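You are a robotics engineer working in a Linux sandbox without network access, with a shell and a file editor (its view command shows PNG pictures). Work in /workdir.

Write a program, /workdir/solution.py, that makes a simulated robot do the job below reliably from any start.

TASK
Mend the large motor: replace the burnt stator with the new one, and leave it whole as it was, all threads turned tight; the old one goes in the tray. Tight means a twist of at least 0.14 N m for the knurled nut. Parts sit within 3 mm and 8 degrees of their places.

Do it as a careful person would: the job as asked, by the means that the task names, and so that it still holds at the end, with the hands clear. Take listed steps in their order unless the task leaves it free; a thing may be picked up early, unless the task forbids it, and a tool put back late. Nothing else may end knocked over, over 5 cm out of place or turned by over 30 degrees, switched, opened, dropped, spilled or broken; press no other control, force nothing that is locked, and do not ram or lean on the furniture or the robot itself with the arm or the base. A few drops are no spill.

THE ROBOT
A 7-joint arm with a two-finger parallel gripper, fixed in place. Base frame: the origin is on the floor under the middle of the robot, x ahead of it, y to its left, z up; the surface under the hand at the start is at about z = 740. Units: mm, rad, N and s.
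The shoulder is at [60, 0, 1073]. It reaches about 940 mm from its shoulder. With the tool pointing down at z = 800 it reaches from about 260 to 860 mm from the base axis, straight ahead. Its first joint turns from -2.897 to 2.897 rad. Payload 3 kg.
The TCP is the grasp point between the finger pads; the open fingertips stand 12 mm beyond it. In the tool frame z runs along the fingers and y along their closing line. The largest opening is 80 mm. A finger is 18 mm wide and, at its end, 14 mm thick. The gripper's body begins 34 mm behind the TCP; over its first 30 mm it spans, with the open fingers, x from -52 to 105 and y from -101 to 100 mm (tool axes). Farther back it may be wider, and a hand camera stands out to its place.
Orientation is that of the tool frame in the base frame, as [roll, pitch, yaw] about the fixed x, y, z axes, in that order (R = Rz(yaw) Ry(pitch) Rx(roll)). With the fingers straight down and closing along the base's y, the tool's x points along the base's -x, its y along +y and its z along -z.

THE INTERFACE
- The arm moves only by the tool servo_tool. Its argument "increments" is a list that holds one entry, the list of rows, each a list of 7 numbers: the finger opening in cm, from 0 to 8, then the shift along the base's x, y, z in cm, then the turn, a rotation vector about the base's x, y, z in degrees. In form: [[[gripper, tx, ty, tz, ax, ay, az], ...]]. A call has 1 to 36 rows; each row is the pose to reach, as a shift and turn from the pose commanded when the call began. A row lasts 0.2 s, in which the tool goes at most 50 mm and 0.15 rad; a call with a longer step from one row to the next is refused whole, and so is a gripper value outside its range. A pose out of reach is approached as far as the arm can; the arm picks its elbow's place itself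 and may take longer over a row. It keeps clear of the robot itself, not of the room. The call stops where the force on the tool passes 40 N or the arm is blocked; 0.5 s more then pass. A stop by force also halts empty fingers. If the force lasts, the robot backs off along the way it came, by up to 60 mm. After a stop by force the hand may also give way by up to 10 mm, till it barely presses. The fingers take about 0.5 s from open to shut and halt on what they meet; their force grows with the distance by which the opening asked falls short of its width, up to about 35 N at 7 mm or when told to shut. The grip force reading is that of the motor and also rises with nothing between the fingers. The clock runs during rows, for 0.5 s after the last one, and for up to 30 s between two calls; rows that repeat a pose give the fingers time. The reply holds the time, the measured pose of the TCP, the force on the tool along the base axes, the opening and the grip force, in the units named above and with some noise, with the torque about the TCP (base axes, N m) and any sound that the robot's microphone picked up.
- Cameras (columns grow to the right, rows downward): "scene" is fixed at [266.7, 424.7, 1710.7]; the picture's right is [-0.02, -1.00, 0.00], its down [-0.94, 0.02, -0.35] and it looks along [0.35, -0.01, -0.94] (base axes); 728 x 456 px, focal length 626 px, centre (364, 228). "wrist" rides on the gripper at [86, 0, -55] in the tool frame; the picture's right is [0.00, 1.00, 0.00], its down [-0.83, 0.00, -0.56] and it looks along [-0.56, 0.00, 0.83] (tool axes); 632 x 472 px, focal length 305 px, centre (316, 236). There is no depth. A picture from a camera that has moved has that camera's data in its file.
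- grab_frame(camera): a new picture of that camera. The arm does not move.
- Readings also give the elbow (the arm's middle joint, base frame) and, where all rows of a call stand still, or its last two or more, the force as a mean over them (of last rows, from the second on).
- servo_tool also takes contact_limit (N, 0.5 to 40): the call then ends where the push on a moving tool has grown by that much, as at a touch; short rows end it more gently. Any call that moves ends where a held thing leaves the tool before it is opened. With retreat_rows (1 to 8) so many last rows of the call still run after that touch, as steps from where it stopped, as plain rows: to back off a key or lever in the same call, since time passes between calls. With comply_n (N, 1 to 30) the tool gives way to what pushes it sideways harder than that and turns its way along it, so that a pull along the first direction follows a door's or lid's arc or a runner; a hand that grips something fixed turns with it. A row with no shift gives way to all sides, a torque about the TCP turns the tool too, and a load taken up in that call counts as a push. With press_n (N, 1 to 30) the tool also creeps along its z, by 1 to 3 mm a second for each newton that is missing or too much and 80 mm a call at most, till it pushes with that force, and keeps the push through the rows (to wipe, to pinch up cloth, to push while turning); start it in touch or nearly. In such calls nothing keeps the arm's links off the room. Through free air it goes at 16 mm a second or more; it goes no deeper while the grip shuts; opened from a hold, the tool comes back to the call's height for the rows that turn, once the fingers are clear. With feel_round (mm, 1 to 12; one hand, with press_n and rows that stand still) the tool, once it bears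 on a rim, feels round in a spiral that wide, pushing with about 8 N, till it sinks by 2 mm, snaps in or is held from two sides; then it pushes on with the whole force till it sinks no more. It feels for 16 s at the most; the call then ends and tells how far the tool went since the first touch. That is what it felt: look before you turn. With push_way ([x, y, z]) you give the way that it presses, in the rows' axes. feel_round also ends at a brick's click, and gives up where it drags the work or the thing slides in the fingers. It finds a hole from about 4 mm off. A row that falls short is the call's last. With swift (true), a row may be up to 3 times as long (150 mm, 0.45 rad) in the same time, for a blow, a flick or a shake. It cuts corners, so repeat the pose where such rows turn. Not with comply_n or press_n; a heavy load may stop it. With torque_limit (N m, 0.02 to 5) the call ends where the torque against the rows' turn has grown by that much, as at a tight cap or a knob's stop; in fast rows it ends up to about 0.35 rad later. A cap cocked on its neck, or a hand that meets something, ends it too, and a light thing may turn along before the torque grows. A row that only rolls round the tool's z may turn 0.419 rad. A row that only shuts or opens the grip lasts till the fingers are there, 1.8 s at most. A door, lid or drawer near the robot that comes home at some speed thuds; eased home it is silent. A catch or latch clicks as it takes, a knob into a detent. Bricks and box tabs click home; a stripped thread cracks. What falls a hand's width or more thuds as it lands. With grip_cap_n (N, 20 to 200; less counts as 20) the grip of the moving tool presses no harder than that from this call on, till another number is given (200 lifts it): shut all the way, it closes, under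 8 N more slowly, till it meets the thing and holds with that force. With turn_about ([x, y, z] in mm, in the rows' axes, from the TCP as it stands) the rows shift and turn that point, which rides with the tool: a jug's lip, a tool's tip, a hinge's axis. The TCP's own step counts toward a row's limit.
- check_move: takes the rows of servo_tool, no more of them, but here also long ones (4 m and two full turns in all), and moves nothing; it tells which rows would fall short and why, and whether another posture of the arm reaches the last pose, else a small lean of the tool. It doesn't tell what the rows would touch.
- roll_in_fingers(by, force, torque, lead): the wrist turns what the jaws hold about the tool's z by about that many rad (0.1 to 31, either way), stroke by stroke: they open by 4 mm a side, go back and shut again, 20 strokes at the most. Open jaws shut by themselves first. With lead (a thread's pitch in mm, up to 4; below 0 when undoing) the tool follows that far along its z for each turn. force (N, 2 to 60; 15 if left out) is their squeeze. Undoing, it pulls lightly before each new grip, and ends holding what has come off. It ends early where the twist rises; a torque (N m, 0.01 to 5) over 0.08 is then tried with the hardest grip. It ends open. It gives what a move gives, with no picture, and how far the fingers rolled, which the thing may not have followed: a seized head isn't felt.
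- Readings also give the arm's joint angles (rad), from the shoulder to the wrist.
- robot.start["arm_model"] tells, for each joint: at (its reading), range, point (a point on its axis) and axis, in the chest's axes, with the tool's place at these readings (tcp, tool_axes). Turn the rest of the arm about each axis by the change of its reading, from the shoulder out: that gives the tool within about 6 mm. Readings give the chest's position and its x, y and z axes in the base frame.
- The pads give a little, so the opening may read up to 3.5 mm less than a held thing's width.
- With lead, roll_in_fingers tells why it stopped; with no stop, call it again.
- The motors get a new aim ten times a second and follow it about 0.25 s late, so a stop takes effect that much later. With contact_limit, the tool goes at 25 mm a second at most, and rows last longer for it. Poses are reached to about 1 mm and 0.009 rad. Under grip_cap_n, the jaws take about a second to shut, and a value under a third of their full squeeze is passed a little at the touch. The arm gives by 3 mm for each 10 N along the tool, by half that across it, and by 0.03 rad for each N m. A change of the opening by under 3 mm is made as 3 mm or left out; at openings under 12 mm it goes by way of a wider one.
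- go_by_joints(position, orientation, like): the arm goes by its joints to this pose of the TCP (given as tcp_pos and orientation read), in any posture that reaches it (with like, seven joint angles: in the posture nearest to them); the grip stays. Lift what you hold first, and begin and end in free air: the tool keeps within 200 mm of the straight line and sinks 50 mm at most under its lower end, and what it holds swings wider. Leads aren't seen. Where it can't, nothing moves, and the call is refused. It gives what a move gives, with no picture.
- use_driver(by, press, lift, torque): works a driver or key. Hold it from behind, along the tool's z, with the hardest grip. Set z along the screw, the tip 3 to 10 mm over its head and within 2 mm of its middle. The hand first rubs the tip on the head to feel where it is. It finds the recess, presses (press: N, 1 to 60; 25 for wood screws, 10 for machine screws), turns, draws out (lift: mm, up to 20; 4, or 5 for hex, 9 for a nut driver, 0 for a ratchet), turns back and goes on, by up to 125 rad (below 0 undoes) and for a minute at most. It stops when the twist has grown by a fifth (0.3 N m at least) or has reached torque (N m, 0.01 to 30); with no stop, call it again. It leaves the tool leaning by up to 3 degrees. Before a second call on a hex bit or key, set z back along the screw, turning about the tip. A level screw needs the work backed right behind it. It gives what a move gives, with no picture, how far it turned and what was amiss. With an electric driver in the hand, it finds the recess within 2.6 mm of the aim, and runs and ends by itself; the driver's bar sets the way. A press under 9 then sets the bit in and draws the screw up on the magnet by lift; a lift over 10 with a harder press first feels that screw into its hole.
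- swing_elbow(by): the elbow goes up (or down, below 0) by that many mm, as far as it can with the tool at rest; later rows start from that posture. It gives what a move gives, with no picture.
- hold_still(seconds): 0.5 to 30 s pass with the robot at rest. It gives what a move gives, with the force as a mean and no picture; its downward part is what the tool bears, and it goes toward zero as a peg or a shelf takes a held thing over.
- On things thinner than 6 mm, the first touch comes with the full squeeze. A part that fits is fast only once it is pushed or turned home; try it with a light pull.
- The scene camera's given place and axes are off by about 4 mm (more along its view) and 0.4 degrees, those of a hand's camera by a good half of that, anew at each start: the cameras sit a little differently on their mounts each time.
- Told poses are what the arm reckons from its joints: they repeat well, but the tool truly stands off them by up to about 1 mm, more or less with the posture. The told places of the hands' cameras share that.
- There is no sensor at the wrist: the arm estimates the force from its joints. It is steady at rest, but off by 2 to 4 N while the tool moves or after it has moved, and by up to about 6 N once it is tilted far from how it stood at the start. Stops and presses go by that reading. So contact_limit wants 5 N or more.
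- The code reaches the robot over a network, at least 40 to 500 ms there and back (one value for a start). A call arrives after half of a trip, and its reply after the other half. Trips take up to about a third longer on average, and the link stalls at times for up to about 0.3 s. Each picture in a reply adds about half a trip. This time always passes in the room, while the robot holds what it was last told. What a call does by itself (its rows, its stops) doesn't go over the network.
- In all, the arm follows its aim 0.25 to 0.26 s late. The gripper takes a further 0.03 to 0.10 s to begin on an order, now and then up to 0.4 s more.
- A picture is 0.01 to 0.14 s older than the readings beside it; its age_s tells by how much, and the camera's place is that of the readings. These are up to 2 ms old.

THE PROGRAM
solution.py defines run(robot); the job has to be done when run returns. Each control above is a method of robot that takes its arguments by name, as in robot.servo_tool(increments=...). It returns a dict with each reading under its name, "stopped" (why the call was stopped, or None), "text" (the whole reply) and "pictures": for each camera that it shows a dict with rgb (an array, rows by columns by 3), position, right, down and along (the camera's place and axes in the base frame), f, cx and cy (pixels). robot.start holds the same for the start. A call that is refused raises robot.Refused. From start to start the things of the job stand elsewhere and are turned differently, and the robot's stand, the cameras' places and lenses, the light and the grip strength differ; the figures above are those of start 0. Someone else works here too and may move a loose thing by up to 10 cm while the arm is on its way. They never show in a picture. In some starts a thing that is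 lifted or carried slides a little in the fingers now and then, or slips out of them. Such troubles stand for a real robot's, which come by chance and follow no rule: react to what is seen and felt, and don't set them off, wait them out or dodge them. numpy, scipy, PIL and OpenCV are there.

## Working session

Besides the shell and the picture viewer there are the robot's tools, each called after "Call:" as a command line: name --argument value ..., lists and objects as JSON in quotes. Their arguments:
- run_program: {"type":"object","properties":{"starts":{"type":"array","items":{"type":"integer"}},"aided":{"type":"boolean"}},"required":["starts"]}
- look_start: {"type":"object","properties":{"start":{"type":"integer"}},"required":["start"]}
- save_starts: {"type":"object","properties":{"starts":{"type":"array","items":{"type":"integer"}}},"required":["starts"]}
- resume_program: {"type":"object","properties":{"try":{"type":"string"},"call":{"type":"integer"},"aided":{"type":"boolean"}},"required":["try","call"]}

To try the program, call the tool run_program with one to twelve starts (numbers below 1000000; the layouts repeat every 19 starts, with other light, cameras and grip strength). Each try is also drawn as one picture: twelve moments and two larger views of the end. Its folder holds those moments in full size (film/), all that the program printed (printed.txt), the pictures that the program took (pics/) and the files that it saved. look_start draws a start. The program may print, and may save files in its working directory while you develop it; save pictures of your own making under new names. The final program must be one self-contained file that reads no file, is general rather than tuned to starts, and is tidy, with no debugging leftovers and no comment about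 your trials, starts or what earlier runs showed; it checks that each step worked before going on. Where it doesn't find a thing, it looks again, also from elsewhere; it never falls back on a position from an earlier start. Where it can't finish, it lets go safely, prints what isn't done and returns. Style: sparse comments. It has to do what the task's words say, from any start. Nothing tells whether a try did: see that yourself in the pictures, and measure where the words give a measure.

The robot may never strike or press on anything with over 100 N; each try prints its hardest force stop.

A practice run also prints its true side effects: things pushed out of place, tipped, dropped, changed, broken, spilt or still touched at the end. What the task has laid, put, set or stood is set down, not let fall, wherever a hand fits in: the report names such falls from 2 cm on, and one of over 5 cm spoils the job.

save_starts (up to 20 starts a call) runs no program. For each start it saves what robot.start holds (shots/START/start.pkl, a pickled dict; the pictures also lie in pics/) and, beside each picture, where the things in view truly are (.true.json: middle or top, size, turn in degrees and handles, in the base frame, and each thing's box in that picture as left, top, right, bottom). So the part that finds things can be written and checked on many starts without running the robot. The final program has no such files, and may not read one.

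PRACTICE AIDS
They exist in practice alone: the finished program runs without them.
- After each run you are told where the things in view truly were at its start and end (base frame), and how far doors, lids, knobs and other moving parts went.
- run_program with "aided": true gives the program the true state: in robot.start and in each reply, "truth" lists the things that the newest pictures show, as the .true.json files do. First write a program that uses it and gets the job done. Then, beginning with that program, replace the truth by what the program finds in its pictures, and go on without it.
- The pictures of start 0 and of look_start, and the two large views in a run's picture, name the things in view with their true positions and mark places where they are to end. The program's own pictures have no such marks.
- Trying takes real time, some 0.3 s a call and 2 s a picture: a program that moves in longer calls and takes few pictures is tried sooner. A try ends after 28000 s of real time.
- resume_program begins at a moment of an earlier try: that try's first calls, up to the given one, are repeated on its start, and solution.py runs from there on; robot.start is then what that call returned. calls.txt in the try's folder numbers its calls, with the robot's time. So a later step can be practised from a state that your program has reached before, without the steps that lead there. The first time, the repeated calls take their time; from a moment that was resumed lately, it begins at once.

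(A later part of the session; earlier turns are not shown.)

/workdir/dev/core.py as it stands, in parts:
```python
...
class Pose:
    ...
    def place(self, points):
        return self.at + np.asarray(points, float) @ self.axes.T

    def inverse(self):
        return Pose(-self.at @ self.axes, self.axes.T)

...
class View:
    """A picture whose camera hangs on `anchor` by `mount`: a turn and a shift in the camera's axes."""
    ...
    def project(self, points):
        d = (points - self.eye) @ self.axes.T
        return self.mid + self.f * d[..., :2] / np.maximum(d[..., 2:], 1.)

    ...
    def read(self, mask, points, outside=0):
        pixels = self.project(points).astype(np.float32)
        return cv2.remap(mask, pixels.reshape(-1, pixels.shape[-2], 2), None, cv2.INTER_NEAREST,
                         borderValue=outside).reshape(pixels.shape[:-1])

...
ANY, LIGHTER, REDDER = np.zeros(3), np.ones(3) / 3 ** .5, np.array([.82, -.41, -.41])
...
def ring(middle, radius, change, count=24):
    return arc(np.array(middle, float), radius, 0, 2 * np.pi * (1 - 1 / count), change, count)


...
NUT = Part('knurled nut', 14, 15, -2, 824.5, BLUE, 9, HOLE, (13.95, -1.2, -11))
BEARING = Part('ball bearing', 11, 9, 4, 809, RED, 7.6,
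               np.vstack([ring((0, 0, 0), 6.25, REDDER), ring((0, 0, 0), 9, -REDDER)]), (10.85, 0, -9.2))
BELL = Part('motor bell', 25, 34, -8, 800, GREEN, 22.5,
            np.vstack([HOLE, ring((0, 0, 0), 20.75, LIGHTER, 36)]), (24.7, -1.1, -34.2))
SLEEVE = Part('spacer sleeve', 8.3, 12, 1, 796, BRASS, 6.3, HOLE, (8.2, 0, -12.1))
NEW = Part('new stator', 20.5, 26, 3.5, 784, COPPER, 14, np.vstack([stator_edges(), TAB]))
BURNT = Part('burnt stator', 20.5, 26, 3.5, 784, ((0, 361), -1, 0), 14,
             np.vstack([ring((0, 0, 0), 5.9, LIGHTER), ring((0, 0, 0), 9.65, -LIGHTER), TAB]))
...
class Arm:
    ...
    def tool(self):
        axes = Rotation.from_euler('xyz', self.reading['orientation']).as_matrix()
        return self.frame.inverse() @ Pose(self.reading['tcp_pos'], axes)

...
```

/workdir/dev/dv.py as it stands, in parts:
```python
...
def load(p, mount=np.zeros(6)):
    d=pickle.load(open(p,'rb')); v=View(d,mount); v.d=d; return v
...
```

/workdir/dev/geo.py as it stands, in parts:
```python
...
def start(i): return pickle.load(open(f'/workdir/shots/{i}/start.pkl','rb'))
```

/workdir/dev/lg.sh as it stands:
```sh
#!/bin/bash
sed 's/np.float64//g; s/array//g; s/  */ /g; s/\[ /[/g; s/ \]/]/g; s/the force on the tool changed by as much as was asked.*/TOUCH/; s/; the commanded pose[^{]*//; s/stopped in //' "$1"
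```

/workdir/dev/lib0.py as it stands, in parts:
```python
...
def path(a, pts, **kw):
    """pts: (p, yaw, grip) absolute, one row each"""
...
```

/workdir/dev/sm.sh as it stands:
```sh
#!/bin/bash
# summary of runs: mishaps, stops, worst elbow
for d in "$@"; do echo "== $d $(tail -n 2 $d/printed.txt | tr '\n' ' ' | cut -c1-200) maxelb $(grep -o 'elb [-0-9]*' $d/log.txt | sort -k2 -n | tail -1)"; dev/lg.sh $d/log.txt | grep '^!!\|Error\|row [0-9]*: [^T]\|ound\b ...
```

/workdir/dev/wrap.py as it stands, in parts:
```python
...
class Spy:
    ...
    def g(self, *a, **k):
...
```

```bash
cd /workdir; grep -n 'motor \[' runs/017_start*/log.txt | cut -c1-260; sed -n 218,224p runs/017_start4/log.txt | cut -c1-500; tail -n 12 runs/017_start4/calls.txt | cut -c1-250
```

```text
runs/017_start1/log.txt:19:    mount [-0.19  0.   -0.03] [ -0.1  -39.53 -87.37] motor [164.01 672.3    0.  ] -0.18348735465804797 true c [ -1.   -0.3 817. ] yaw 0 tilt 0
runs/017_start2/log.txt:19:    mount [0.31 0.03 0.04] [  0.59 -42.93 -91.63] motor [626.34 395.11   0.  ] -45.29241398513216 true c [ -0.2  -0.3 817. ] yaw 0 tilt 0
runs/017_start3/log.txt:19:    mount [ 0.3  -0.09 -0.05] [ -0.74 -38.25 -89.1 ] motor [661.61 429.98   0.  ] -44.97426183630681 true c [ -1.1   0.3 817. ] yaw 0 tilt 0
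runs/017_start4/log.txt:19:    mount [0.1  0.25 0.24] [  1.16 -40.23 -94.8 ] motor [213.11 571.98   0.  ] 0.11652171722944665 true c [ -0.1   0.  817. ] yaw 0 tilt 0
runs/017_start5/log.txt:19:    mount [-0.11  0.05  0.05] [  0.56 -37.84 -97.96] motor [672.32 -62.81   0.  ] -89.96108250692056 true c [  0.2  -0.3 817. ] yaw 0 tilt 0
runs/017_start7/log.txt:20:    mount [ 0.19 -0.03 -0.03] [  0.73 -40.9  -92.1 ] motor [ 572.05 -163.16    0.  ] -90.04547278377565 true c [ -0.2  -0.  817. ] yaw 0 tilt 0
runs/017_start8/log.txt:19:    mount [ 0.42 -0.14 -0.12] [ -1.12 -41.69 -95.29] motor [661.3  430.58   0.  ] -45.097521527913756 true c [ -0.5   0.1 817. ] yaw 0 tilt 0
runs/017_start9/log.txt:19:    mount [ 0.2  -0.08 -0.02] [ -0.25 -39.78 -94.34] motor [ 671.84 -162.98    0.  ] -90.0922784659255 true c [  0.    0.2 817. ] yaw 0 tilt 0
    plan (array([-14.08, 187.05, 763.34]), 'hd -73.9 tilt 9.8') tool yaw 16.07621017618611 crowd 42.14571483582614
126 246.9 servo  [-17.9 192.1 850.4] yaw 16.2 tilt 9.5 F [ 1.1 -0.   0.9] Tz -0.2 w 57.2 elb -103  
127 247.7 servo  [-18.  192.1 850.5] yaw 16.2 tilt 9.5 F [ 1.1 -0.   0.9] Tz -0.2 w 57.2 elb -103  {'out of reach, approached as far as the arm can': 'row 1 (row 1: the arm is stretched; short by 4.0 mm and 0.017 rad)'}
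128 250.0 servo {'conta': 6} [-17.  191.1 817.6] yaw 16.2 tilt 9.4 F [0.5 0.1 0.7] Tz -0.06 w 57.2 elb -104  {'out of reach, approached as far as the arm can': 'row 8 (row 8: the arm is stretched; short by 5.0 mm and 0.0 rad)'}
129 pic v019 wrist
    fit new stator [-14.25 187.13 763.29] hd -74.0 tilt 9.3 moved [-0.2  0.1 -0. ] agree 0.96 shows 0.96 true c [-11.7 178.  752. ] yaw 16 tilt 10
130 252.7 servo {'conta': 6} [-15.  184.8 781.3] yaw 16.0 tilt 8.9 F [ 2.1  1.3 -0.2] Tz -0.1 w 57.2 elb -90  
157 297.9 s servo_tool
158 299.2 s servo_tool
159 303.2 s servo_tool
160 304.7 s servo_tool
161 304.9 s grab_frame
162 307.6 s servo_tool
163 308.7 s servo_tool
164 310.8 s servo_tool
165 310.9 s grab_frame
166 313.5 s servo_tool
167 314.9 s servo_tool
168 318.8 s servo_tool
```

View /workdir/runs/017_start4/film/10_277s.png

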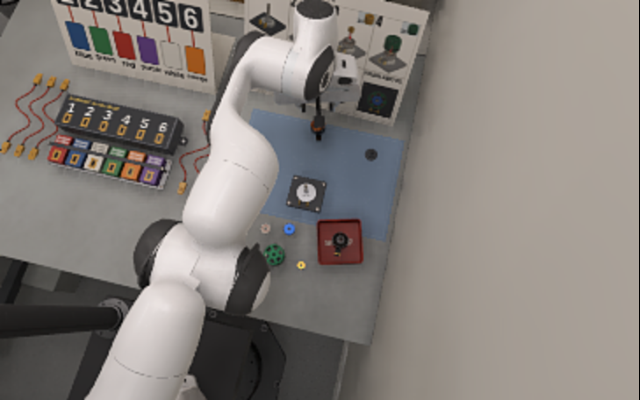

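```bash
cd /workdir; grep -n '^130 \|^139 ' runs/017_start4/log.txt | cut -c1-400; for s in 1 2; do dev/lg.sh runs/017_start$s/log.txt | grep -n '!!\|>> screw_on'; done; dev/lg.sh runs/017_start9/log.txt | grep -n '!!\|force on\|left the'| cut -c1-300
```

```text
224:130 252.7 servo {'conta': 6} [-15.  184.8 781.3] yaw 16.0 tilt 8.9 F [ 2.1  1.3 -0.2] Tz -0.1 w 57.2 elb -90  
241:139 267.6 servo {'conta': 6} [-14.9 184.5 781.4] yaw 16.0 tilt 9.2 F [-0.3 -0.3  0.8] Tz 0.04 w 57.2 elb -104  
332:>> screw_on knurled nut
546:!! screw_on the nut did not come tight on its seat
641:>> screw_on knurled nut
329:>> screw_on knurled nut
543:!! screw_on the nut did not come tight on its seat
639:>> screw_on knurled nut
124:70 169.0 servo [-0.1 -2.1 844.1] yaw 52.7 tilt 1.6 F [-0.1 2. 2.3] Tz 0.15 w 0.0 elb -136 row 3: the force on the tool passed its limit at 51 N (the readings are from after the stop); the c 
125:!! park the arm stopped on its way (row 3: the force on the tool passed its limit at 51 N (the readings are from after the stop)
356:207 416.5 servo [-20.4 -100.7 831.6] yaw -0.1 tilt 0.2 F [0.4 -1.1 -1.5] Tz 0.04 w 0.0 elb -158 row 4: the held thing left the tool
357:!! pick the arm stopped on its way (row 4: the held thing left the tool
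```

```bash
cd /workdir; dev/lg.sh runs/017_start9/log.txt | sed -n '112,165p;345,385p' | cut -c1-210
```

```text
62 153.6 servo [-0.6 -0.1 829.3] yaw -60.2 tilt 0.2 F [-2.8 1.2 -1.6] Tz -0.04 w 26.7 elb -191 
63 155.8 servo [0.5 -0.1 829.7] yaw 60.4 tilt 0.1 F [1.3 -1.4 0.6] Tz 0.02 w 26.7 elb -131 
 turned 2.101 true c [0. 0.2 824.] yaw -14 tilt 0
64 157.3 servo [0.5 -0.1 829.7] yaw 60.4 tilt 0.1 F [1.8 0.9 -5.3] Tz 0.01 w 26.7 elb -131 
65 158.6 servo [0.5 -0.1 829.7] yaw 60.4 tilt 0.1 F [1.1 -1.5 0.7] Tz 0.01 w 26.7 elb -131 
>> stroke 
66 162.3 servo [-0.2 0.1 829.2] yaw -60.1 tilt 0.2 F [-2. 0.2 -0.8] Tz 0.02 w 26.7 elb -191 
67 164.6 servo [-0.1 0.2 830.4] yaw 60.1 tilt 0.2 F [-2.5 0.2 -0.4] Tz 0.0 w 26.7 elb -129 
 turned 2.096 true c [0. 0.2 826.] yaw 106 tilt 0
68 166.1 servo [0.1 0.1 832.6] yaw 60.0 tilt 0.3 F [-1.7 0.3 -1.] Tz -0.05 w 26.7 elb -129 
69 167.6 servo {'conta': 15} [0. 0.2 840.6] yaw 60.0 tilt 0.3 F [0. -0.2 -2.2] Tz 0.02 w 26.2 elb -131 
>> park knurled nut
70 169.0 servo [-0.1 -2.1 844.1] yaw 52.7 tilt 1.6 F [-0.1 2. 2.3] Tz 0.15 w 0.0 elb -136 row 3: the force on the tool passed its limit at 51 N (the readings are from after the stop); the c 
!! park the arm stopped on its way (row 3: the force on the tool passed its limit at 51 N (the readings are from after the stop)
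>> back_off
71 171.1 servo [-0.1 -2.5 844.3] yaw 52.2 tilt 1.5 F [-0.5 1.2 0.5] Tz 0.05 w 10.0 elb -136 
72 173.1 servo {'conta': 20} [0.7 -1.8 858.5] yaw 52.2 tilt 1.5 F [-0.5 -1. -2.6] Tz -0.18 w 10.0 elb -137 
>> pick knurled nut
>> locate knurled nut
73 175.8 servo [0.8 0.1 848.3] yaw -0.7 tilt 0.1 F [-1. -0.8 -0.8] Tz 0.12 w 10.0 elb -158 
74 177.1 servo [-0.7 0.2 850.2] yaw 0.3 tilt 0.3 F [-0.2 0.8 -1.4] Tz -0.03 w 10.0 elb -158 
75 pic v009 wrist
 fit knurled nut [0.04 0.01 832.39] hd -90.0 tilt 0.0 moved [0. 0. 0.4] agree 0.82 shows 0.71 true c [0. 0.2 824.] yaw 86 tilt 0
>> plan_grip knurled nut (([0.04, 0.01, 832.39]), 'hd -90.0 tilt 0.0')
 plan (([0.04, 0.01, 832.39]), 'hd -90.0 tilt 0.0') tool yaw 0.0 crowd 0.0
>> unscrew (([0.04, 0.01, 832.39]), 'hd -90.0 tilt 0.0')
76 180.8 servo [-0.2 0.5 849.8] yaw -59.9 tilt 0.3 F [0. -0.5 -1.1] Tz 0.06 w 38.1 elb -188 
77 182.7 servo {'conta': 6} [-0.4 -0.3 830.2] yaw -59.8 tilt 0.3 F [0.4 -1.1 0.7] Tz 0.13 w 38.1 elb -187 
>> stroke 
78 185.2 servo [-0.3 -0.3 830.3] yaw -59.8 tilt 0.3 F [0.7 -1.6 0.5] Tz 0.15 w 27.0 elb -187 
79 187.5 servo [0.1 -0.1 830.4] yaw 60.4 tilt 0.4 F [0.6 0.6 -1.8] Tz 0.06 w 27.0 elb -125 
 turned 2.101 true c [0. 0.2 825.] yaw -153 tilt 0
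80 189.0 servo [0.1 0.1 833.6] yaw 60.3 tilt 0.4 F [-0.1 -0.2 -2.3] Tz -0.09 w 27.0 elb -125 
81 190.5 servo {'conta': 15} [-0.5 -0.4 840.8] yaw 60.3 tilt 0.4 F [0.3 -0.5 -2.4] Tz 0.0 w 27.0 elb -126 
>> park knurled nut
82 193.4 servo [-20.6 -99.9 841.] yaw 0.6 tilt 0.3 F [-1.4 0.6 -0.5] Tz 0.02 w 27.0 elb -160 
>> measure_held knurled nut
83 pic v010 wrist
 fit knurled nut [-20.55 -98.74 842.36] hd -89.4 tilt 2.0 moved [0.1 1.1 -0.6] agree 0.86 shows 1.00 true c [-20.8 -98.9 835.] yaw 147 tilt 0
84 195.7 servo [-20.4 -100.1 777.8] yaw 0.5 tilt 0.3 F [0.4 1.7 -0.2] Tz 0.09 w 27.0 elb -156 
85 198.8 servo {'conta': 6} [-20. -100.2 753.3] yaw 0.3 tilt 0.4 F [-1.9 -1.2 -1.] Tz 0.08 w 27.0 elb -156 row 11: TOUCH
86 200.5 servo [-19.8 -100.2 753.3] yaw 0.3 tilt 0.4 F [-1.7 -1.2 -1.8] Tz 0.08 w 44.0 elb -156 
87 202.4 servo [-20.5 -100.6 850.] yaw 0.3 tilt 0.3 F [-0.3 0.1 -1.4] Tz -0.03 w 44.0 elb -160 
>> pick ball bearing
>> locate ball bearing
88 204.2 servo [-0.3 -0.1 849.7] yaw 0.3 tilt 0.0 F [-0. 0.6 -1.] Tz 0.02 w 44.0 elb -155 
89 pic v011 wrist
 fit ball bearing [0.09 -0.01 809.21] hd -90.0 tilt 0.0 moved [0.1 -0. -0.3] agree 0.76 shows 0.79 true c [0. 0.2 804.] yaw 0 tilt 0
>> plan_grip ball bearing (([0.09, -0.01, 809.21]), 'hd -90.0 tilt 0.0')
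 plan (([0.09, -0.01, 809.21]), 'hd -90.0 tilt 0.0') tool yaw 0.0 crowd 0.0
90 206.4 servo [-0.4 -0.1 837.8] yaw -0.1 tilt 0.0 F [-0.3 0.2 1.4] Tz 0.1 w 38.1 elb -155 
91 208.7 servo {'conta': 6} [-0.2 0.5 812.7] yaw -0.1 tilt 0.0 F [-0.2 0.6 0.6] Tz 0.21 w 38.1 elb -153 
92 210.5 servo [-0.2 0.5 812.8] yaw -0.1 tilt 0.0 F [-0.4 0.7 0.8] Tz 0.16 w 21.1 elb -153 
93 212.8 servo {'conta': 15} [-0.2 0.5 841.1] yaw -0.1 tilt 0.1 F [0.5 0.3 -2.3] Tz -0.08 w 21.1 elb -154 
200 406.3 servo [-20.8 -125.1 850.2] yaw -0.1 tilt 0.0 F [-0.1 -0.5 -1.3] Tz 0.09 w 38.1 elb -154 
201 pic v035 wrist
 fit knurled nut [-20.31 -99.73 755.] hd -90.0 tilt 0.0 moved [-0. -1. -0.] agree 1.00 shows 1.00 true c [-19.8 -99.9 747.] yaw 146 tilt 0
>> plan_grip knurled nut (([-20.31, -99.73, 755.]), 'hd -90.0 tilt 0.0')
 plan (([-20.31, -99.73, 755.]), 'hd -90.0 tilt 0.0') tool yaw 0.0 crowd 0.0
202 408.3 servo [-20.6 -100.1 849.7] yaw -0.1 tilt 0.1 F [-0.2 -2.3 -1.5] Tz 0.12 w 44.0 elb -156 
203 409.8 servo [-20.3 -100.3 788.9] yaw -0.1 tilt 0.1 F [-0.5 -0.3 -0.9] Tz -0.02 w 44.0 elb -154 
204 pic v036 wrist
 fit knurled nut [-19.78 -100.07 755.] hd -90.0 tilt 0.0 moved [0.5 -0.3 -0.] agree 1.00 shows 1.00 true c [-19.8 -99.9 747.] yaw 146 tilt 0
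205 413.2 servo {'conta': 6} [-19.8 -100. 753.1] yaw -0.1 tilt 0.0 F [0.1 -0.2 0.9] Tz 0.14 w 44.0 elb -153 
206 414.9 servo [-20. -100. 753.2] yaw -0.1 tilt 0.0 F [0.1 -0.1 0.9] Tz 0.14 w 27.0 elb -153 
207 416.5 servo [-20.4 -100.7 831.6] yaw -0.1 tilt 0.2 F [0.4 -1.1 -1.5] Tz 0.04 w 0.0 elb -158 row 4: the held thing left the tool
!! pick the arm stopped on its way (row 4: the held thing left the tool
>> back_off
208 418.3 servo [-20.3 -100.8 831.9] yaw -0.1 tilt 0.2 F [0.1 -1. -1.5] Tz 0.08 w 10.0 elb -158 
209 420.6 servo {'conta': 20} [-20.2 -100.6 859.7] yaw -0.1 tilt 0.2 F [-0.7 0.1 -1.9] Tz -0.02 w 10.0 elb -157 
>> pick knurled nut
>> locate knurled nut
210 421.9 servo [-19.7 -124.8 850.2] yaw -0.1 tilt 0.2 F [0.7 1.3 -0.1] Tz 0.21 w 10.0 elb -155 
211 pic v037 wrist
 fit knurled nut [-20.02 -100.34 755.] hd -90.0 tilt 0.0 moved [-0. -0.9 -0.] agree 1.00 shows 1.00 true c [-19.8 -100.9 747.] yaw 134 tilt 0
>> plan_grip knurled nut (([-20.02, -100.34, 755.]), 'hd -90.0 tilt 0.0')
 plan (([-20.02, -100.34, 755.]), 'hd -90.0 tilt 0.0') tool yaw 0.0 crowd 0.0
212 423.8 servo [-19.8 -100.5 850.2] yaw -0.1 tilt 0.1 F [-0.4 -1.2 -1.] Tz 0.11 w 44.0 elb -157 
213 425.3 servo [-19.7 -100. 788.7] yaw -0.1 tilt 0.1 F [-0.7 -0. -0.6] Tz 0.18 w 44.0 elb -155 
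214 pic v038 wrist
 fit knurled nut [-19.99 -100.59 755.] hd -90.0 tilt 0.0 moved [0. -0.2 -0.] agree 0.99 shows 1.00 true c [-19.8 -100.9 747.] yaw 134 tilt 0
215 428.6 servo {'conta': 6} [-19.8 -100.8 753.3] yaw 0.0 tilt 0.0 F [0.2 -1. -0.1] Tz 0.2 w 44.0 elb -150 
216 430.4 servo [-19.8 -100.8 753.1] yaw 0.0 tilt 0.0 F [0.6 -0.8 -0.1] Tz 0.2 w 26.7 elb -150 
217 432.2 servo [-20.5 -100.9 841.1] yaw 0.0 tilt 0.0 F [0.4 0.2 -0.9] Tz 0.07 w 26.7 elb -156 
>> screw_on knurled nut
218 435.3 servo [0.5 0.1 841.8] yaw 59.8 tilt 0.1 F [0.1 -1. -0.7] Tz 0.2 w 26.7 elb -126 
>> measure_held knurled nut
219 pic v039 wrist
 fit knurled nut [-0.49 0.73 843.05] hd -30.2 tilt 1.8 moved [-1. 0.7 -0.8] agree 0.91 shows 1.00 true c [0. 0.2 836.] yaw -166 tilt 0
220 438.2 servo {'conta': 6} [0. 0.1 830.3] yaw 59.8 tilt 0.1 F [-0.4 -0.1 0.9] Tz 0.16 w 26.7 elb -125 row 7: TOUCH
221 439.6 servo [0. 0.1 830.3] yaw 60.2 tilt 0.1 F [0.2 -1.2 2.9] Tz 0.11 w 26.7 elb -125 
>> stroke 
222 441.9 servo [0.1 0.1 829.9] yaw -60.1 tilt 0.0 F [-1. -0.7 2.6] Tz 0.24 w 26.7 elb -185 
 turned 2.096 true c [0. 0.2 824.] yaw 74 tilt 0
223 443.5 servo [0.1 0.2 829.9] yaw -59.9 tilt 0.1 F [-0.6 0.7 -5.3] Tz 0.21 w 26.7 elb -185 
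```

```bash
cd /workdir; dev/lg.sh runs/017_start1/log.txt | sed -n '332,548p' | grep -v '>> stroke' | awk '!/servo \[/ || /torq/' | cut -c1-200 | sed -n '1,200p' | grep -v "^ turned 2\.\(09\|10\)" | head -90
```

```text
>> screw_on knurled nut
>> measure_held knurled nut
197 pic v036 wrist
 fit knurled nut [-0.77 0.65 841.83] hd -30.2 tilt 2.4 moved [-0.8 0.5 -0.6] agree 0.88 shows 1.00 true c [-0. -0.3 835.] yaw 2 tilt 0
198 353.4 servo {'conta': 6} [-0.3 -0. 829.9] yaw 59.8 tilt 0.1 F [-0.7 0.4 -0.8] Tz 0.11 w 27.3 elb -15 row 7: TOUCH
206 pic v037 wrist
 fit knurled nut [-0.08 -0.01 831.42] hd -90.0 tilt 0.0 moved [-0.1 -0. -0.1] agree 1.00 shows 1.00 true c [-1. -0.3 824.] yaw -117 tilt 0
208 368.0 servo {'conta': 6} [0.2 0.3 829.5] yaw 60.3 tilt 0.1 F [0.8 1.2 -0.7] Tz 0.22 w 38.1 elb -15 
 turned 2.089 true c [-1. -0.3 822.] yaw 3 tilt 0
 turned 2.089 true c [-1. -0.3 822.] yaw -118 tilt 0
 turned 2.086 true c [-1. -0.3 820.] yaw -118 tilt 0
 turned 2.086 true c [-1. -0.3 820.] yaw 122 tilt 0
 turned 2.088 true c [-1. -0.3 819.] yaw 122 tilt 0
 turned 2.089 true c [-1. -0.3 818.] yaw 2 tilt 0
 turned 2.089 true c [-1. -0.3 818.] yaw -118 tilt 0
240 463.1 servo {'torqu': 0.4} [-0.6 -0.3 822.5] yaw -59.5 tilt 0.1 F [-1.3 -3.3 0.9] Tz 0.14 w 27.3 elb -74 
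 turned 2.086 true c [-1. -0.3 817.] yaw 122 tilt 0
242 473.5 servo {'torqu': 0.4} [0.7 0.3 822.6] yaw -59.6 tilt 0.1 F [1.8 -0.2 1.5] Tz 0.1 w 26.7 elb -74 
 turned 2.088 true c [-1. -0.3 817.] yaw 14 tilt 0
244 479.3 servo {'torqu': 0.4} [0.2 -0.3 822.3] yaw 44.5 tilt 0.0 F [0.6 -1. 1.2] Tz 0.12 w 26.7 elb -20 row 5: the torque grew by the amount asked
 turned 0.271 true c [-1. -0.3 817.] yaw 2 tilt 0
246 483.9 servo {'torqu': 0.4} [-0.2 -0.1 822.6] yaw 46.6 tilt 0.1 F [2.2 -0.6 -0.1] Tz 0.06 w 26.7 elb -18 row 5: the torque grew by the amount asked
 turned 0.234 true c [-1. -0.3 817.] yaw 2 tilt 0
248 488.5 servo {'torqu': 0.4} [-0.8 0.4 822.6] yaw 45.4 tilt 0.1 F [-1.3 -0.9 -0.4] Tz 0.02 w 26.7 elb -17 row 5: the torque grew by the amount asked
 turned 0.255 true c [-1. -0.3 817.] yaw 2 tilt 0
250 492.8 servo {'torqu': 0.25} [-0.3 0.1 822.5] yaw 48.1 tilt 0.1 F [2.1 0.2 0.6] Tz -0.12 w 26.7 elb -15 row 4: the torque grew by the amount asked
 turned 0.208 true c [-1. -0.3 817.] yaw 3 tilt 0
252 497.1 servo {'torqu': 0.25} [-0. -0.2 822.4] yaw 48.8 tilt 0.1 F [0.8 1.9 0.] Tz -0.1 w 26.7 elb -13 row 4: the torque grew by the amount asked
 turned 0.196 true c [-1. -0.3 817.] yaw 3 tilt 0
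256 pic v038 wrist
 fit knurled nut [-0.09 -0. 824.36] hd -90.0 tilt 0.0 moved [-0.1 -0. 0.4] agree 1.00 shows 1.00 true c [-1. -0.3 817.] yaw 2 tilt 0
258 506.6 servo {'conta': 6} [0.4 0.1 822.8] yaw 60.4 tilt 0.2 F [0. -0.1 0.2] Tz 0.17 w 37.5 elb -8 
260 510.8 servo {'torqu': 0.4} [-0. -0.1 822.9] yaw 44.0 tilt 0.1 F [-1.3 0.4 -1.2] Tz 0.01 w 26.7 elb -15 row 5: the torque grew by the amount asked
 turned 0.279 true c [-1. -0.3 817.] yaw 2 tilt 0
262 515.4 servo {'torqu': 0.4} [-0.2 0.2 822.8] yaw 45.8 tilt 0.1 F [1.3 -0.7 -0.5] Tz -0.01 w 26.7 elb -13 row 5: the torque grew by the amount asked
 turned 0.248 true c [-1. -0.3 817.] yaw 2 tilt 0
264 519.6 servo {'torqu': 0.4} [-0.1 0.1 822.9] yaw 46.0 tilt 0.1 F [-0.5 -0.9 0.] Tz -0.01 w 26.7 elb -12 row 4: the torque grew by the amount asked
 turned 0.244 true c [-1. -0.3 817.] yaw 2 tilt 0
266 524.1 servo {'torqu': 0.4} [-0. -0. 823.1] yaw 46.5 tilt 0.1 F [2.1 0.3 0.3] Tz 0.03 w 26.7 elb -11 row 5: the torque grew by the amount asked
 turned 0.236 true c [-1. -0.3 817.] yaw 2 tilt 0
268 528.6 servo {'torqu': 0.4} [0.2 -0.2 823.3] yaw 46.5 tilt 0.0 F [0.4 1.2 -0.4] Tz 0.1 w 26.7 elb -10 row 5: the torque grew by the amount asked
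 turned 0.236 true c [-1. -0.3 817.] yaw 2 tilt 0
270 532.9 servo {'torqu': 0.25} [-0.2 0.2 823.4] yaw 48.6 tilt 0.0 F [-0.6 0.8 -0.8] Tz -0.14 w 26.7 elb -8 row 4: the torque grew by the amount asked
 turned 0.199 true c [-1. -0.3 817.] yaw 3 tilt 0
272 537.4 servo {'torqu': 0.25} [0.2 -0.2 823.9] yaw 47.0 tilt 0.1 F [-0.6 0.2 -1.3] Tz -0.02 w 26.7 elb -8 row 5: the torque grew by the amount asked
 turned 0.227 true c [-1. -0.3 817.] yaw 2 tilt 0
276 pic v039 wrist
 fit knurled nut [-0.03 -0. 824.28] hd -90.0 tilt 0.0 moved [-0. -0. -0.2] agree 0.93 shows 1.00 true c [-1. -0.3 817.] yaw 2 tilt 0
278 546.9 servo {'conta': 6} [-0.3 -0.2 822.6] yaw 60.2 tilt 0.1 F [1.1 0.9 -0.9] Tz 0.2 w 37.8 elb 1 
280 557.2 servo {'torqu': 0.4} [0.1 -0. 822.4] yaw -59.4 tilt 0.1 F [0.3 -0.9 -0.2] Tz 0.2 w 27.3 elb -60 
 turned 2.084 true c [-1. -0.3 817.] yaw 2 tilt 0
282 562.6 servo {'torqu': 0.4} [-0.1 -0.1 821.8] yaw 43.8 tilt 0.2 F [0.7 -1. 0.6] Tz 0.01 w 26.7 elb -9 row 6: the torque grew by the amount asked
 turned 0.283 true c [-1. -0.3 817.] yaw 2 tilt 0
284 573.2 servo {'torqu': 0.4} [-0.1 -0.3 821.9] yaw -59.5 tilt 0.0 F [0.4 0.6 -1.5] Tz 0.21 w 27.3 elb -58 
 turned 2.086 true c [-1. -0.3 817.] yaw 2 tilt 0
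286 578.9 servo {'torqu': 0.4} [-0.4 0.1 821.5] yaw 46.5 tilt 0.1 F [2.1 -0.5 0.] Tz 0.0 w 26.7 elb -4 row 5: the torque grew by the amount asked
 turned 0.236 true c [-1. -0.3 817.] yaw 2 tilt 0
288 589.7 servo {'torqu': 0.4} [0.2 -0.1 821.5] yaw -59.6 tilt 0.1 F [-0.1 0.1 -0.3] Tz 0.23 w 27.3 elb -56 
 turned 2.088 true c [-1. -0.3 817.] yaw 2 tilt 0
290 595.2 servo {'torqu': 0.25} [-0.3 -0.2 821.1] yaw 47.4 tilt 0.1 F [0.1 0.3 -1.3] Tz -0.02 w 26.7 elb -2 row 5: the torque grew by the amount asked
 turned 0.220 true c [-1. -0.3 817.] yaw 3 tilt 0
292 599.9 servo {'torqu': 0.25} [0.1 -0.4 820.8] yaw 47.3 tilt 0.1 F [1.1 -0.4 0.7] Tz -0.09 w 26.7 elb -1 row 4: the torque grew by the amount asked
 turned 0.222 true c [-1. -0.3 817.] yaw 3 tilt 0
296 pic v040 wrist
 fit knurled nut [-0.04 0. 824.47] hd -90.0 tilt 0.0 moved [-0. 0. 0.5] agree 0.99 shows 1.00 true c [-1. -0.3 817.] yaw 3 tilt 0
298 609.4 servo {'conta': 6} [-0.8 0.1 822.4] yaw 60.3 tilt 0.2 F [0.2 0.2 0.3] Tz 0.16 w 37.8 elb 7 
300 613.5 servo {'torqu': 0.4} [-0.7 0.5 822.6] yaw 45.5 tilt 0.1 F [0.8 0.5 1.1] Tz 0.11 w 26.7 elb 0 row 5: the torque grew by the amount asked
 turned 0.253 true c [-1. -0.3 817.] yaw 2 tilt 0
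302 618.2 servo {'torqu': 0.4} [-0.3 0.1 822.2] yaw 44.7 tilt 0.3 F [1.2 0.1 -1.5] Tz 0.0 w 26.7 elb 1 row 5: the torque grew by the amount asked
 turned 0.267 true c [-1. -0.3 817.] yaw 2 tilt 0
304 622.8 servo {'torqu': 0.4} [-0.3 -0.1 821.9] yaw 45.7 tilt 0.2 F [1.1 0.5 0.1] Tz -0.03 w 26.7 elb 2 row 5: the torque grew by the amount asked
 turned 0.250 true c [-1. -0.3 817.] yaw 2 tilt 0
306 627.0 servo {'torqu': 0.4} [-0.1 -0.4 821.6] yaw 45.3 tilt 0.2 F [1.1 0.3 0.2] Tz 0.12 w 26.7 elb 3 row 5: the torque grew by the amount asked
 turned 0.256 true c [-1. -0.3 817.] yaw 2 tilt 0
308 637.9 servo {'torqu': 0.4} [-0. 0.1 821.4] yaw -59.6 tilt 0.2 F [1.2 -0.4 0.5] Tz 0.23 w 27.3 elb -49 
 turned 2.087 true c [-1. -0.3 817.] yaw 2 tilt 0
310 643.4 servo {'torqu': 0.25} [0.4 -0.5 821.1] yaw 47.6 tilt 0.2 F [0.6 0. 0.3] Tz -0.11 w 26.7 elb 5 row 4: the torque grew by the amount asked
 turned 0.216 true c [-1. -0.3 817.] yaw 3 tilt 0
312 647.6 servo {'torqu': 0.25} [0.2 -0.5 821.4] yaw 48.6 tilt 0.2 F [-0.1 1.4 -0.6] Tz -0.14 w 26.7 elb 5 row 4: the torque grew by the amount asked
 turned 0.199 true c [-1. -0.3 817.] yaw 3 tilt 0
!! screw_on the nut did not come tight on its seat
>> back_off
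```

```bash
cd /workdir; for s in 2 3 4 5 7 8 9; do echo "== $s"; dev/lg.sh runs/017_start$s/log.txt | grep -A1 "'torqu'" | grep -v '^--' | paste - - | sed -E 's/^[0-9]+ [0-9.]+ servo //; s/\[[^]]*\] yaw [-0-9.]+ tilt [0-9.]+ F \[[^]]*\]//; s/elb -?[0-9]+//; s/the torque grew by the amount asked//; s/true c \[[^]]*\]//; s/tilt 0//' | head -12; done
```

```text
== 2
{'torqu': 0.4}  Tz 0.07 w 27.0  	 turned 2.086  yaw 126 
{'torqu': 0.4}  Tz 0.29 w 26.7  	 turned 2.087  yaw 14 
{'torqu': 0.4}  Tz 0.2 w 26.7  row 5: 	 turned 0.271  yaw 2 
{'torqu': 0.4}  Tz 0.18 w 26.7  row 6: 	 turned 0.264  yaw 2 
{'torqu': 0.4}  Tz 0.08 w 26.7  row 4: 	 turned 0.260  yaw 2 
{'torqu': 0.25}  Tz 0.16 w 26.7  row 6: 	 turned 0.267  yaw 2 
{'torqu': 0.25}  Tz 0.21 w 26.7  row 4: 	 turned 0.215  yaw 3 
{'torqu': 0.4}  Tz -0.01 w 26.7  row 4: 	 turned 0.241  yaw 2 
{'torqu': 0.4}  Tz 0.06 w 26.7  row 5: 	 turned 0.257  yaw 2 
{'torqu': 0.4}  Tz 0.18 w 26.7  row 19: 	 turned 1.327  yaw 2 
{'torqu': 0.4}  Tz -0.01 w 26.7  row 4: 	 turned 0.241  yaw 2 
{'torqu': 0.4}  Tz 0.13 w 26.7  row 12: 	 turned 0.779  yaw 2 
== 3
{'torqu': 0.4}  Tz 0.17 w 26.7  	 turned 2.086  yaw 106 
{'torqu': 0.4}  Tz -0.23 w 26.7  row 3: 	 turned 0.059  yaw 104 
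== 4
== 5
{'torqu': 0.4}  Tz -0.07 w 26.5  row 7: 	 turned 0.414  yaw -160 
{'torqu': 0.4}  Tz -0.01 w 26.5  row 22: 	 turned 1.595  yaw 106 
{'torqu': 0.4}  Tz 0.1 w 26.5  row 2: 	 turned 0.025  yaw 105 
== 7
{'torqu': 0.4}  Tz 0.16 w 26.5  	 turned 2.090  yaw 105 
{'torqu': 0.4}  Tz -0.23 w 26.8  row 3: 	 turned 0.053  yaw 104 
== 8
{'torqu': 0.4}  Tz 0.08 w 26.6  	 turned 2.090  yaw 134 
{'torqu': 0.4}  Tz 0.09 w 26.6  	 turned 2.088  yaw 14 
{'torqu': 0.4}  Tz 0.13 w 26.6  row 8: 	 turned 0.471  yaw -12 
{'torqu': 0.4}  Tz 0.04 w 26.6  row 8: 	 turned 0.488  yaw -12 
{'torqu': 0.4}  Tz 0.6 w 26.6  	 turned 2.076  yaw -12 
{'torqu': 0.25}  Tz 0.13 w 26.6  row 2: 	 turned 0.010  yaw -12 
== 9
{'torqu': 0.4}  Tz 0.29 w 26.7  	 turned 2.084  yaw -165 
{'torqu': 0.4}  Tz 0.03 w 26.7  row 3: 	 turned 0.072  yaw -167 
```

```bash
cd /workdir
python3 - <<'E'
import pickle,glob,re,numpy as np
np.set_printoptions(precision=1,suppress=True,linewidth=200)
f=sorted(glob.glob('shots/*/start.pkl'))[0]; s=pickle.load(open(f,'rb'))
m=s['arm_model']; print(type(m), m if not isinstance(m,dict) else list(m))
print(str(m)[:1500])
from collections import defaultdict
D=defaultdict(list)
for lg in sorted(glob.glob('runs/017_*/log.txt')):
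    L=open(lg).read().split('\n')
    for i,l in enumerate(L):
        if l.startswith('>> measure_held') and 'fit' in L[i+2]:
            t=L[i+2]; g=re.search(r'hd (\S+) tilt (\S+) moved \[(.*?)\] agree (\S+) shows (\S+)',t)
            D[l[16:]].append([float(g[1]),float(g[2]),*map(float,g[3].split()),float(g[4]),float(g[5])])
for k,v in D.items():
    v=np.array(v); np.set_printoptions(precision=2); print(k,len(v),'min',v.min(0),'max',v.max(0))
E
for s in 1 2 3 4 5 7 8 9; do grep -h '    mat' runs/017_start$s/log.txt | dev/lg.sh /dev/stdin | cut -c1-190; grep -h 'fit new stator' runs/017_start$s/log.txt | head -1| dev/lg.sh /dev/stdin | cut -c1-150; done; grep -h check_move runs/*/printed.txt | head -3; grep -rh -i "fall short\|falls short" runs/*/printed.txt | head -3 | cut -c1-400
```

```text
<class 'dict'> ['at', 'range', 'point', 'axis', 'slides', 'tcp', 'tool_axes']
{'at': [1.38754, 0.0452, 0.00942, 2.17206, -0.00035, 0.92415, 1.39696], 'range': [[-2.86234, 2.86234], [-1.72788, 1.72788], [-2.86234, 2.86234], [0.10472, 3.03687], [-2.86234, 2.86234], [-0.57596, 3.12414], [-3.64774, 2.07694]], 'point': [[60.0, 0.0, 0.0], [60.0, 0.0, 0.0], [62.6, 14.0, 315.7], [76.9, 95.2, 312.0], [138.4, 446.1, 146.5], [138.4, 446.1, 146.5], [153.6, 532.8, 39.5]], 'axis': [[0.0, 0.0, 1.0], [-0.9833, 0.1822, 0.0], [0.0082, 0.0444, 0.999], [-0.9849, 0.173, 0.0004], [0.1378, 0.7863, -0.6023], [-0.985, 0.1728, 0.0002], [-0.0001, 0.0003, -1.0]], 'slides': [False, False, False, False, False, False, False], 'tcp': [153.6, 532.8, -60.5], 'tool_axes': [[-1.0, -0.0002, 0.0001], [-0.0002, 1.0, 0.0003], [-0.0001, 0.0003, -1.0]]}
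knurled nut 17 min [-90.1    1.5   -1.2    0.2   -1.3    0.81   1.  ] max [-29.9    2.7    0.3    1.2    0.     0.96   1.  ]
ball bearing 15 min [-90.2    0.1   -0.4   -0.5   -0.4    0.73   0.79] max [-89.5   1.    0.2   0.4   0.4   1.    1. ]
motor bell 15 min [-90.5    0.1   -0.4   -0.7   -1.     0.46   0.46] max [-89.7    0.7    0.3    0.4    0.6    0.86   0.67]
spacer sleeve 15 min [-90.2    0.1   -0.4   -1.1   -0.1    0.93   1.  ] max [-89.6   1.    0.2   0.2   0.9   1.    1. ]
burnt stator 8 min [-147.4     0.4    -0.4    -0.     -1.9     0.95    1.  ] max [-59.9    2.1    0.5    0.8    0.2    0.99   1.  ]
new stator 7 min [-90.4    0.2   -0.2   -0.2   -1.8    0.83   0.83] max [-89.5    1.1    0.2    0.4    0.1    0.92   0.92]
 mat [218. 202.] tray (([100.36, -65.63, 744.]), 'hd 88.5 tilt 0.0') new (([-32.55, 61.04, 763.4]), 'hd 0.0 tilt 0.0') true c [-30.2 71.6 752.] yaw 147 tilt 10
 fit new stator [-34.82 63.65 763.39] hd 57.0 tilt 10.0 moved [0. 0.2 -0.] agree 0.95 shows 0.92 true c [-30.2 71.6 752.] yaw 147 tilt 10
 mat [216. 204.] tray (([120.86, -25.24, 744.]), 'hd 67.8 tilt 0.0') new (([-49.39, -121.22, 763.4]), 'hd 0.0 tilt 0.0') true c [-42. -115.1 752.] yaw 124 tilt 10
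 fit new stator [-49.85 -120.02 763.36] hd 34.0 tilt 10.0 moved [0.1 0.1 -0.] agree 0.96 shows 1.00 true c [-42. -115.1 752.] yaw 124 tilt 10
 mat [216. 206.] tray (([139.64, -12.51, 744.]), 'hd 64.4 tilt 0.0') new (([-53.62, -104.27, 763.4]), 'hd 0.0 tilt 0.0') true c [-63.4 -102.9 752.] yaw -89 tilt 10
 fit new stator [-53.82 -102.8 763.39] hd -178.6 tilt 9.8 moved [0.1 0. -0.] agree 0.95 shows 0.96 true c [-63.4 -102.9 752.] yaw -89 tilt 10
 mat [218. 206.] tray (([109.39, -102.96, 744.]), 'hd 14.9 tilt 0.0') new (([-13.5 , 184.03, 763.4]), 'hd 0.0 tilt 0.0') true c [-11.7 178. 752.] yaw 16 tilt 10
 fit new stator [-14.08 187.05 763.34] hd -73.9 tilt 9.8 moved [-0.1 0. -0.1] agree 0.94 shows 1.00 true c [-11.7 178. 752.] yaw 16 tilt 10
 mat [218. 204.] tray (([135.12, 4.75, 744.]), 'hd 81.3 tilt 0.0') new (([-33.33, 178.73, 763.4]), 'hd 0.0 tilt 0.0') true c [-41.7 180.7 752.] yaw -89 tilt 10
 fit new stator [-32.58 181.42 763.43] hd -178.8 tilt 9.8 moved [-0. -0. 0.] agree 0.95 shows 0.96 true c [-41.7 180.7 752.] yaw -89 tilt 10
 mat [218. 198.] tray (([123.65, 45.83, 744.]), 'hd 70.6 tilt 0.0') new (([-159.29, 123.61, 763.4]), 'hd 0.0 tilt 0.0') true c [-154.3 120.8 752.] yaw 45 tilt 10
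 fit new stator [-161. 127.31 763.37] hd -45.2 tilt 9.8 moved [-0.1 -0. -0.] agree 0.95 shows 0.96 true c [-154.3 120.8 752.] yaw 45 tilt 10
 mat [220. 208.] tray (([101., 27., 744.]), 'hd 90.0 tilt 0.0') new (([28.08, -188.92, 763.4]), 'hd 0.0 tilt 0.0') true c [24.6 -195.7 752.] yaw -28 tilt 10
 fit new stator [29.18 -187.57 763.35] hd -117.6 tilt 9.8 moved [-0.1 0.2 -0.1] agree 0.92 shows 1.00 true c [24.6 -195.7 752.] yaw -28 tilt 10
 mat [214. 204.] tray (([151.73, -18.68, 744.]), 'hd 2.1 tilt 0.0') new (([-42.97, 85.32, 763.4]), 'hd 0.0 tilt 0.0') true c [-49.1 92.1 752.] yaw -115 tilt 10
 fit new stator [-40.45 88.58 763.42] hd 154.9 tilt 9.9 moved [-0. 0. 0.] agree 0.96 shows 0.96 true c [-49.1 92.1 752.] yaw -115 tilt 10
```

```bash
cd /workdir; cat dev/t5.py | head -30; dev/sm.sh runs/017_* | grep '==' | cut -c1-160; python3 - <<'E'
import pickle,glob,numpy as np
print({tuple(np.round(pickle.load(open(f,'rb'))['chest position'])) for f in glob.glob('shots/*/start.pkl')})
E
cat > dev/ld.py <<'E'
import sys,pickle,re,glob; sys.path.insert(0,'/workdir/dev')
from core import *
np.set_printoptions(precision=2,suppress=True,linewidth=200)
PARTS={p.name:p for p in (NUT,BEARING,BELL,SLEEVE,NEW,BURNT)}
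def load(f):
    d=pickle.load(open(f,'rb')); d['rgb']=cv2.imdecode(d['rgb'],1); F=Pose(*d['frame'])
    v=View(d,F,d['tcp'],d['mount'],d['white']); v.d=d; v.F=F
    v.tool=F.inverse()@Pose(d['tcp'],Rotation.from_euler('xyz',d['ori']).as_matrix())
    v.held=d['held'] and Pose(*d['held']); return v
def pics(pattern,marker):
    for lg in sorted(glob.glob(pattern+'/log.txt')):
        L=open(lg).read().split('\n')
        for i,l in enumerate(L):
            if l.startswith(marker):
                for t in L[i+1:i+8]:
                    g=re.search(r'pic (v\d+)',t)
                    if g: yield lg[:-7]+g[1]+'.pkl', l; break
E
python3 - <<'E'
import sys; sys.path.insert(0,'dev')
from ld import *
for f,l in pics('runs/017_*','>> measure_held'):
    if 'stator' not in l: continue
    v=load(f); p=v.tool@v.held
    px=v.project(p.place(ring((0,0,0),14,ANY)[:,:3])).round().astype(int); h=v.hsv[px[:,1],px[:,0]]
    print(f[5:],l[16:],'S',np.percentile(h[:,1],[20,50,80]),'V',np.percentile(h[:,2],[20,50,80]))
E
```

```text
import sys,pickle,time; sys.path.insert(0,'/workdir/dev')
from core import *
np.set_printoptions(precision=2,suppress=True,linewidth=200)
class Fake:
    def __init__(s,n):
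        s.n=n; s.start=pickle.load(open(f'shots/{n}/start.pkl','rb')); s.q=[]
    def grab_frame(s,camera):
        if camera=='scene': return s.start
        d=pickle.load(open(f'runs/012_start{s.n}/{s.q.pop(0)}.pkl','rb')); s.d=d
        return dict(pictures={camera:d},tcp_pos=d['tcp'],orientation=Rotation.from_matrix(d['R']).as_euler('xyz'))
    def swing_elbow(s,by): return s.start
Arm.go=lambda *a,**k:None
for n in (6,9,13,16):
    r=Fake(n); j=Job(r); r.q=['over','c0','c1','c2','c3','over']; t=time.time()
    j.find_motor(); a=(j.arm.frame.at,np.degrees(j.arm.frame.heading()).round(1)); j.calibrate(); t1=time.time()-t; j.survey()
    F=j.arm.frame; T={x['name']:x for x in r.d['truth']}; loc=lambda p:F.inverse().place(p).round(1)
    print(n,a,F.at,np.degrees(F.heading()).round(2),loc(T['knurled nut']['centre']),'t%.1f'%t1,'mat',j.mat_corner,'tray',j.tray and j.tray.at,loc(T['scrap'].get('centre',T['scrap'].get('top'))),'spot',j.free_spot(BELL))
    for k in ('s0','s1','s2'):
        r.q=[k]; t=time.time(); p=j.find_near(NEW,j.place[NEW].at,130)
        if p is None: print('   none'); continue
        q,h=j.plan_grip(NEW,p)
        print('    ',j.place[NEW].at,p.at,np.degrees(p.heading()).round(1),np.degrees(p.tilt()).round(1),round(np.degrees(wrap(np.radians(T['new stator']['yaw']-90)-F.heading()))),'tab %.2f'%edge_score(j.view,placed(TAB,p)),'t%.1f'%(time.time()-t),'grip yaw',np.degrees(yaw_of(q@h)).round(),np.degrees(h.heading()).round(),j.crowding(q@h).round(),j.in_the_way(NEW,p,q@h).round(2))
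    r.q=['t0']; tr=find_tray(j.look()); print('     tray',tr and tr.at)
== runs/017_start1 The motor is mended. clock 923.6  maxelb elb 47
== runs/017_start2 The motor is mended. clock 931.4  maxelb elb 21
== runs/017_start3 The motor is mended. clock 482.8  maxelb elb 4
== runs/017_start4 Stopped, as it went wrong five times. Not done: fit the new stator; fit the spacer sleeve; fit the motor bell; fit the ball bearing; screw th
== runs/017_start5 The motor is mended. clock 458.8  maxelb elb 1
== runs/017_start7 The motor is mended. clock 489.9  maxelb elb 5
== runs/017_start8 The motor is mended. clock 600.2  maxelb elb 32
== runs/017_start9 The motor is mended. clock 582.4  maxelb elb -9
{(np.float64(0.0), np.float64(0.0), np.float64(1073.0))}
017_start1/v017.pkl burnt stator S [0.17 0.22 0.32] V [0.03 0.05 0.07]
017_start1/v020.pkl new stator S [0.49 0.7  0.86] V [0.25 0.49 0.61]
017_start2/v017.pkl burnt stator S [0.24 0.38 0.52] V [0.01 0.03 0.06]
017_start2/v020.pkl new stator S [0.66 0.7  0.81] V [0.3  0.39 0.47]
017_start3/v017.pkl burnt stator S [0.15 0.2  0.26] V [0.04 0.05 0.09]
017_start3/v020.pkl new stator S [0.63 0.69 0.74] V [0.38 0.53 0.64]
017_start4/v017.pkl burnt stator S [0.18 0.2  0.26] V [0.05 0.06 0.08]
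017_start5/v017.pkl burnt stator S [0.15 0.2  0.25] V [0.04 0.04 0.06]
017_start5/v020.pkl new stator S [0.63 0.69 0.78] V [0.36 0.52 0.61]
017_start7/v018.pkl burnt stator S [0.2  0.26 0.31] V [0.02 0.04 0.05]
017_start7/v021.pkl new stator S [0.69 0.76 0.9 ] V [0.16 0.25 0.4 ]
017_start8/v017.pkl burnt stator S [0.15 0.2  0.37] V [0.01 0.02 0.04]
017_start8/v020.pkl new stator S [0.67 0.75 0.79] V [0.27 0.35 0.44]
017_start9/v018.pkl burnt stator S [0.15 0.2  0.23] V [0.03 0.05 0.07]
017_start9/v021.pkl new stator S [0.64 0.72 0.79] V [0.29 0.34 0.4 ]
```

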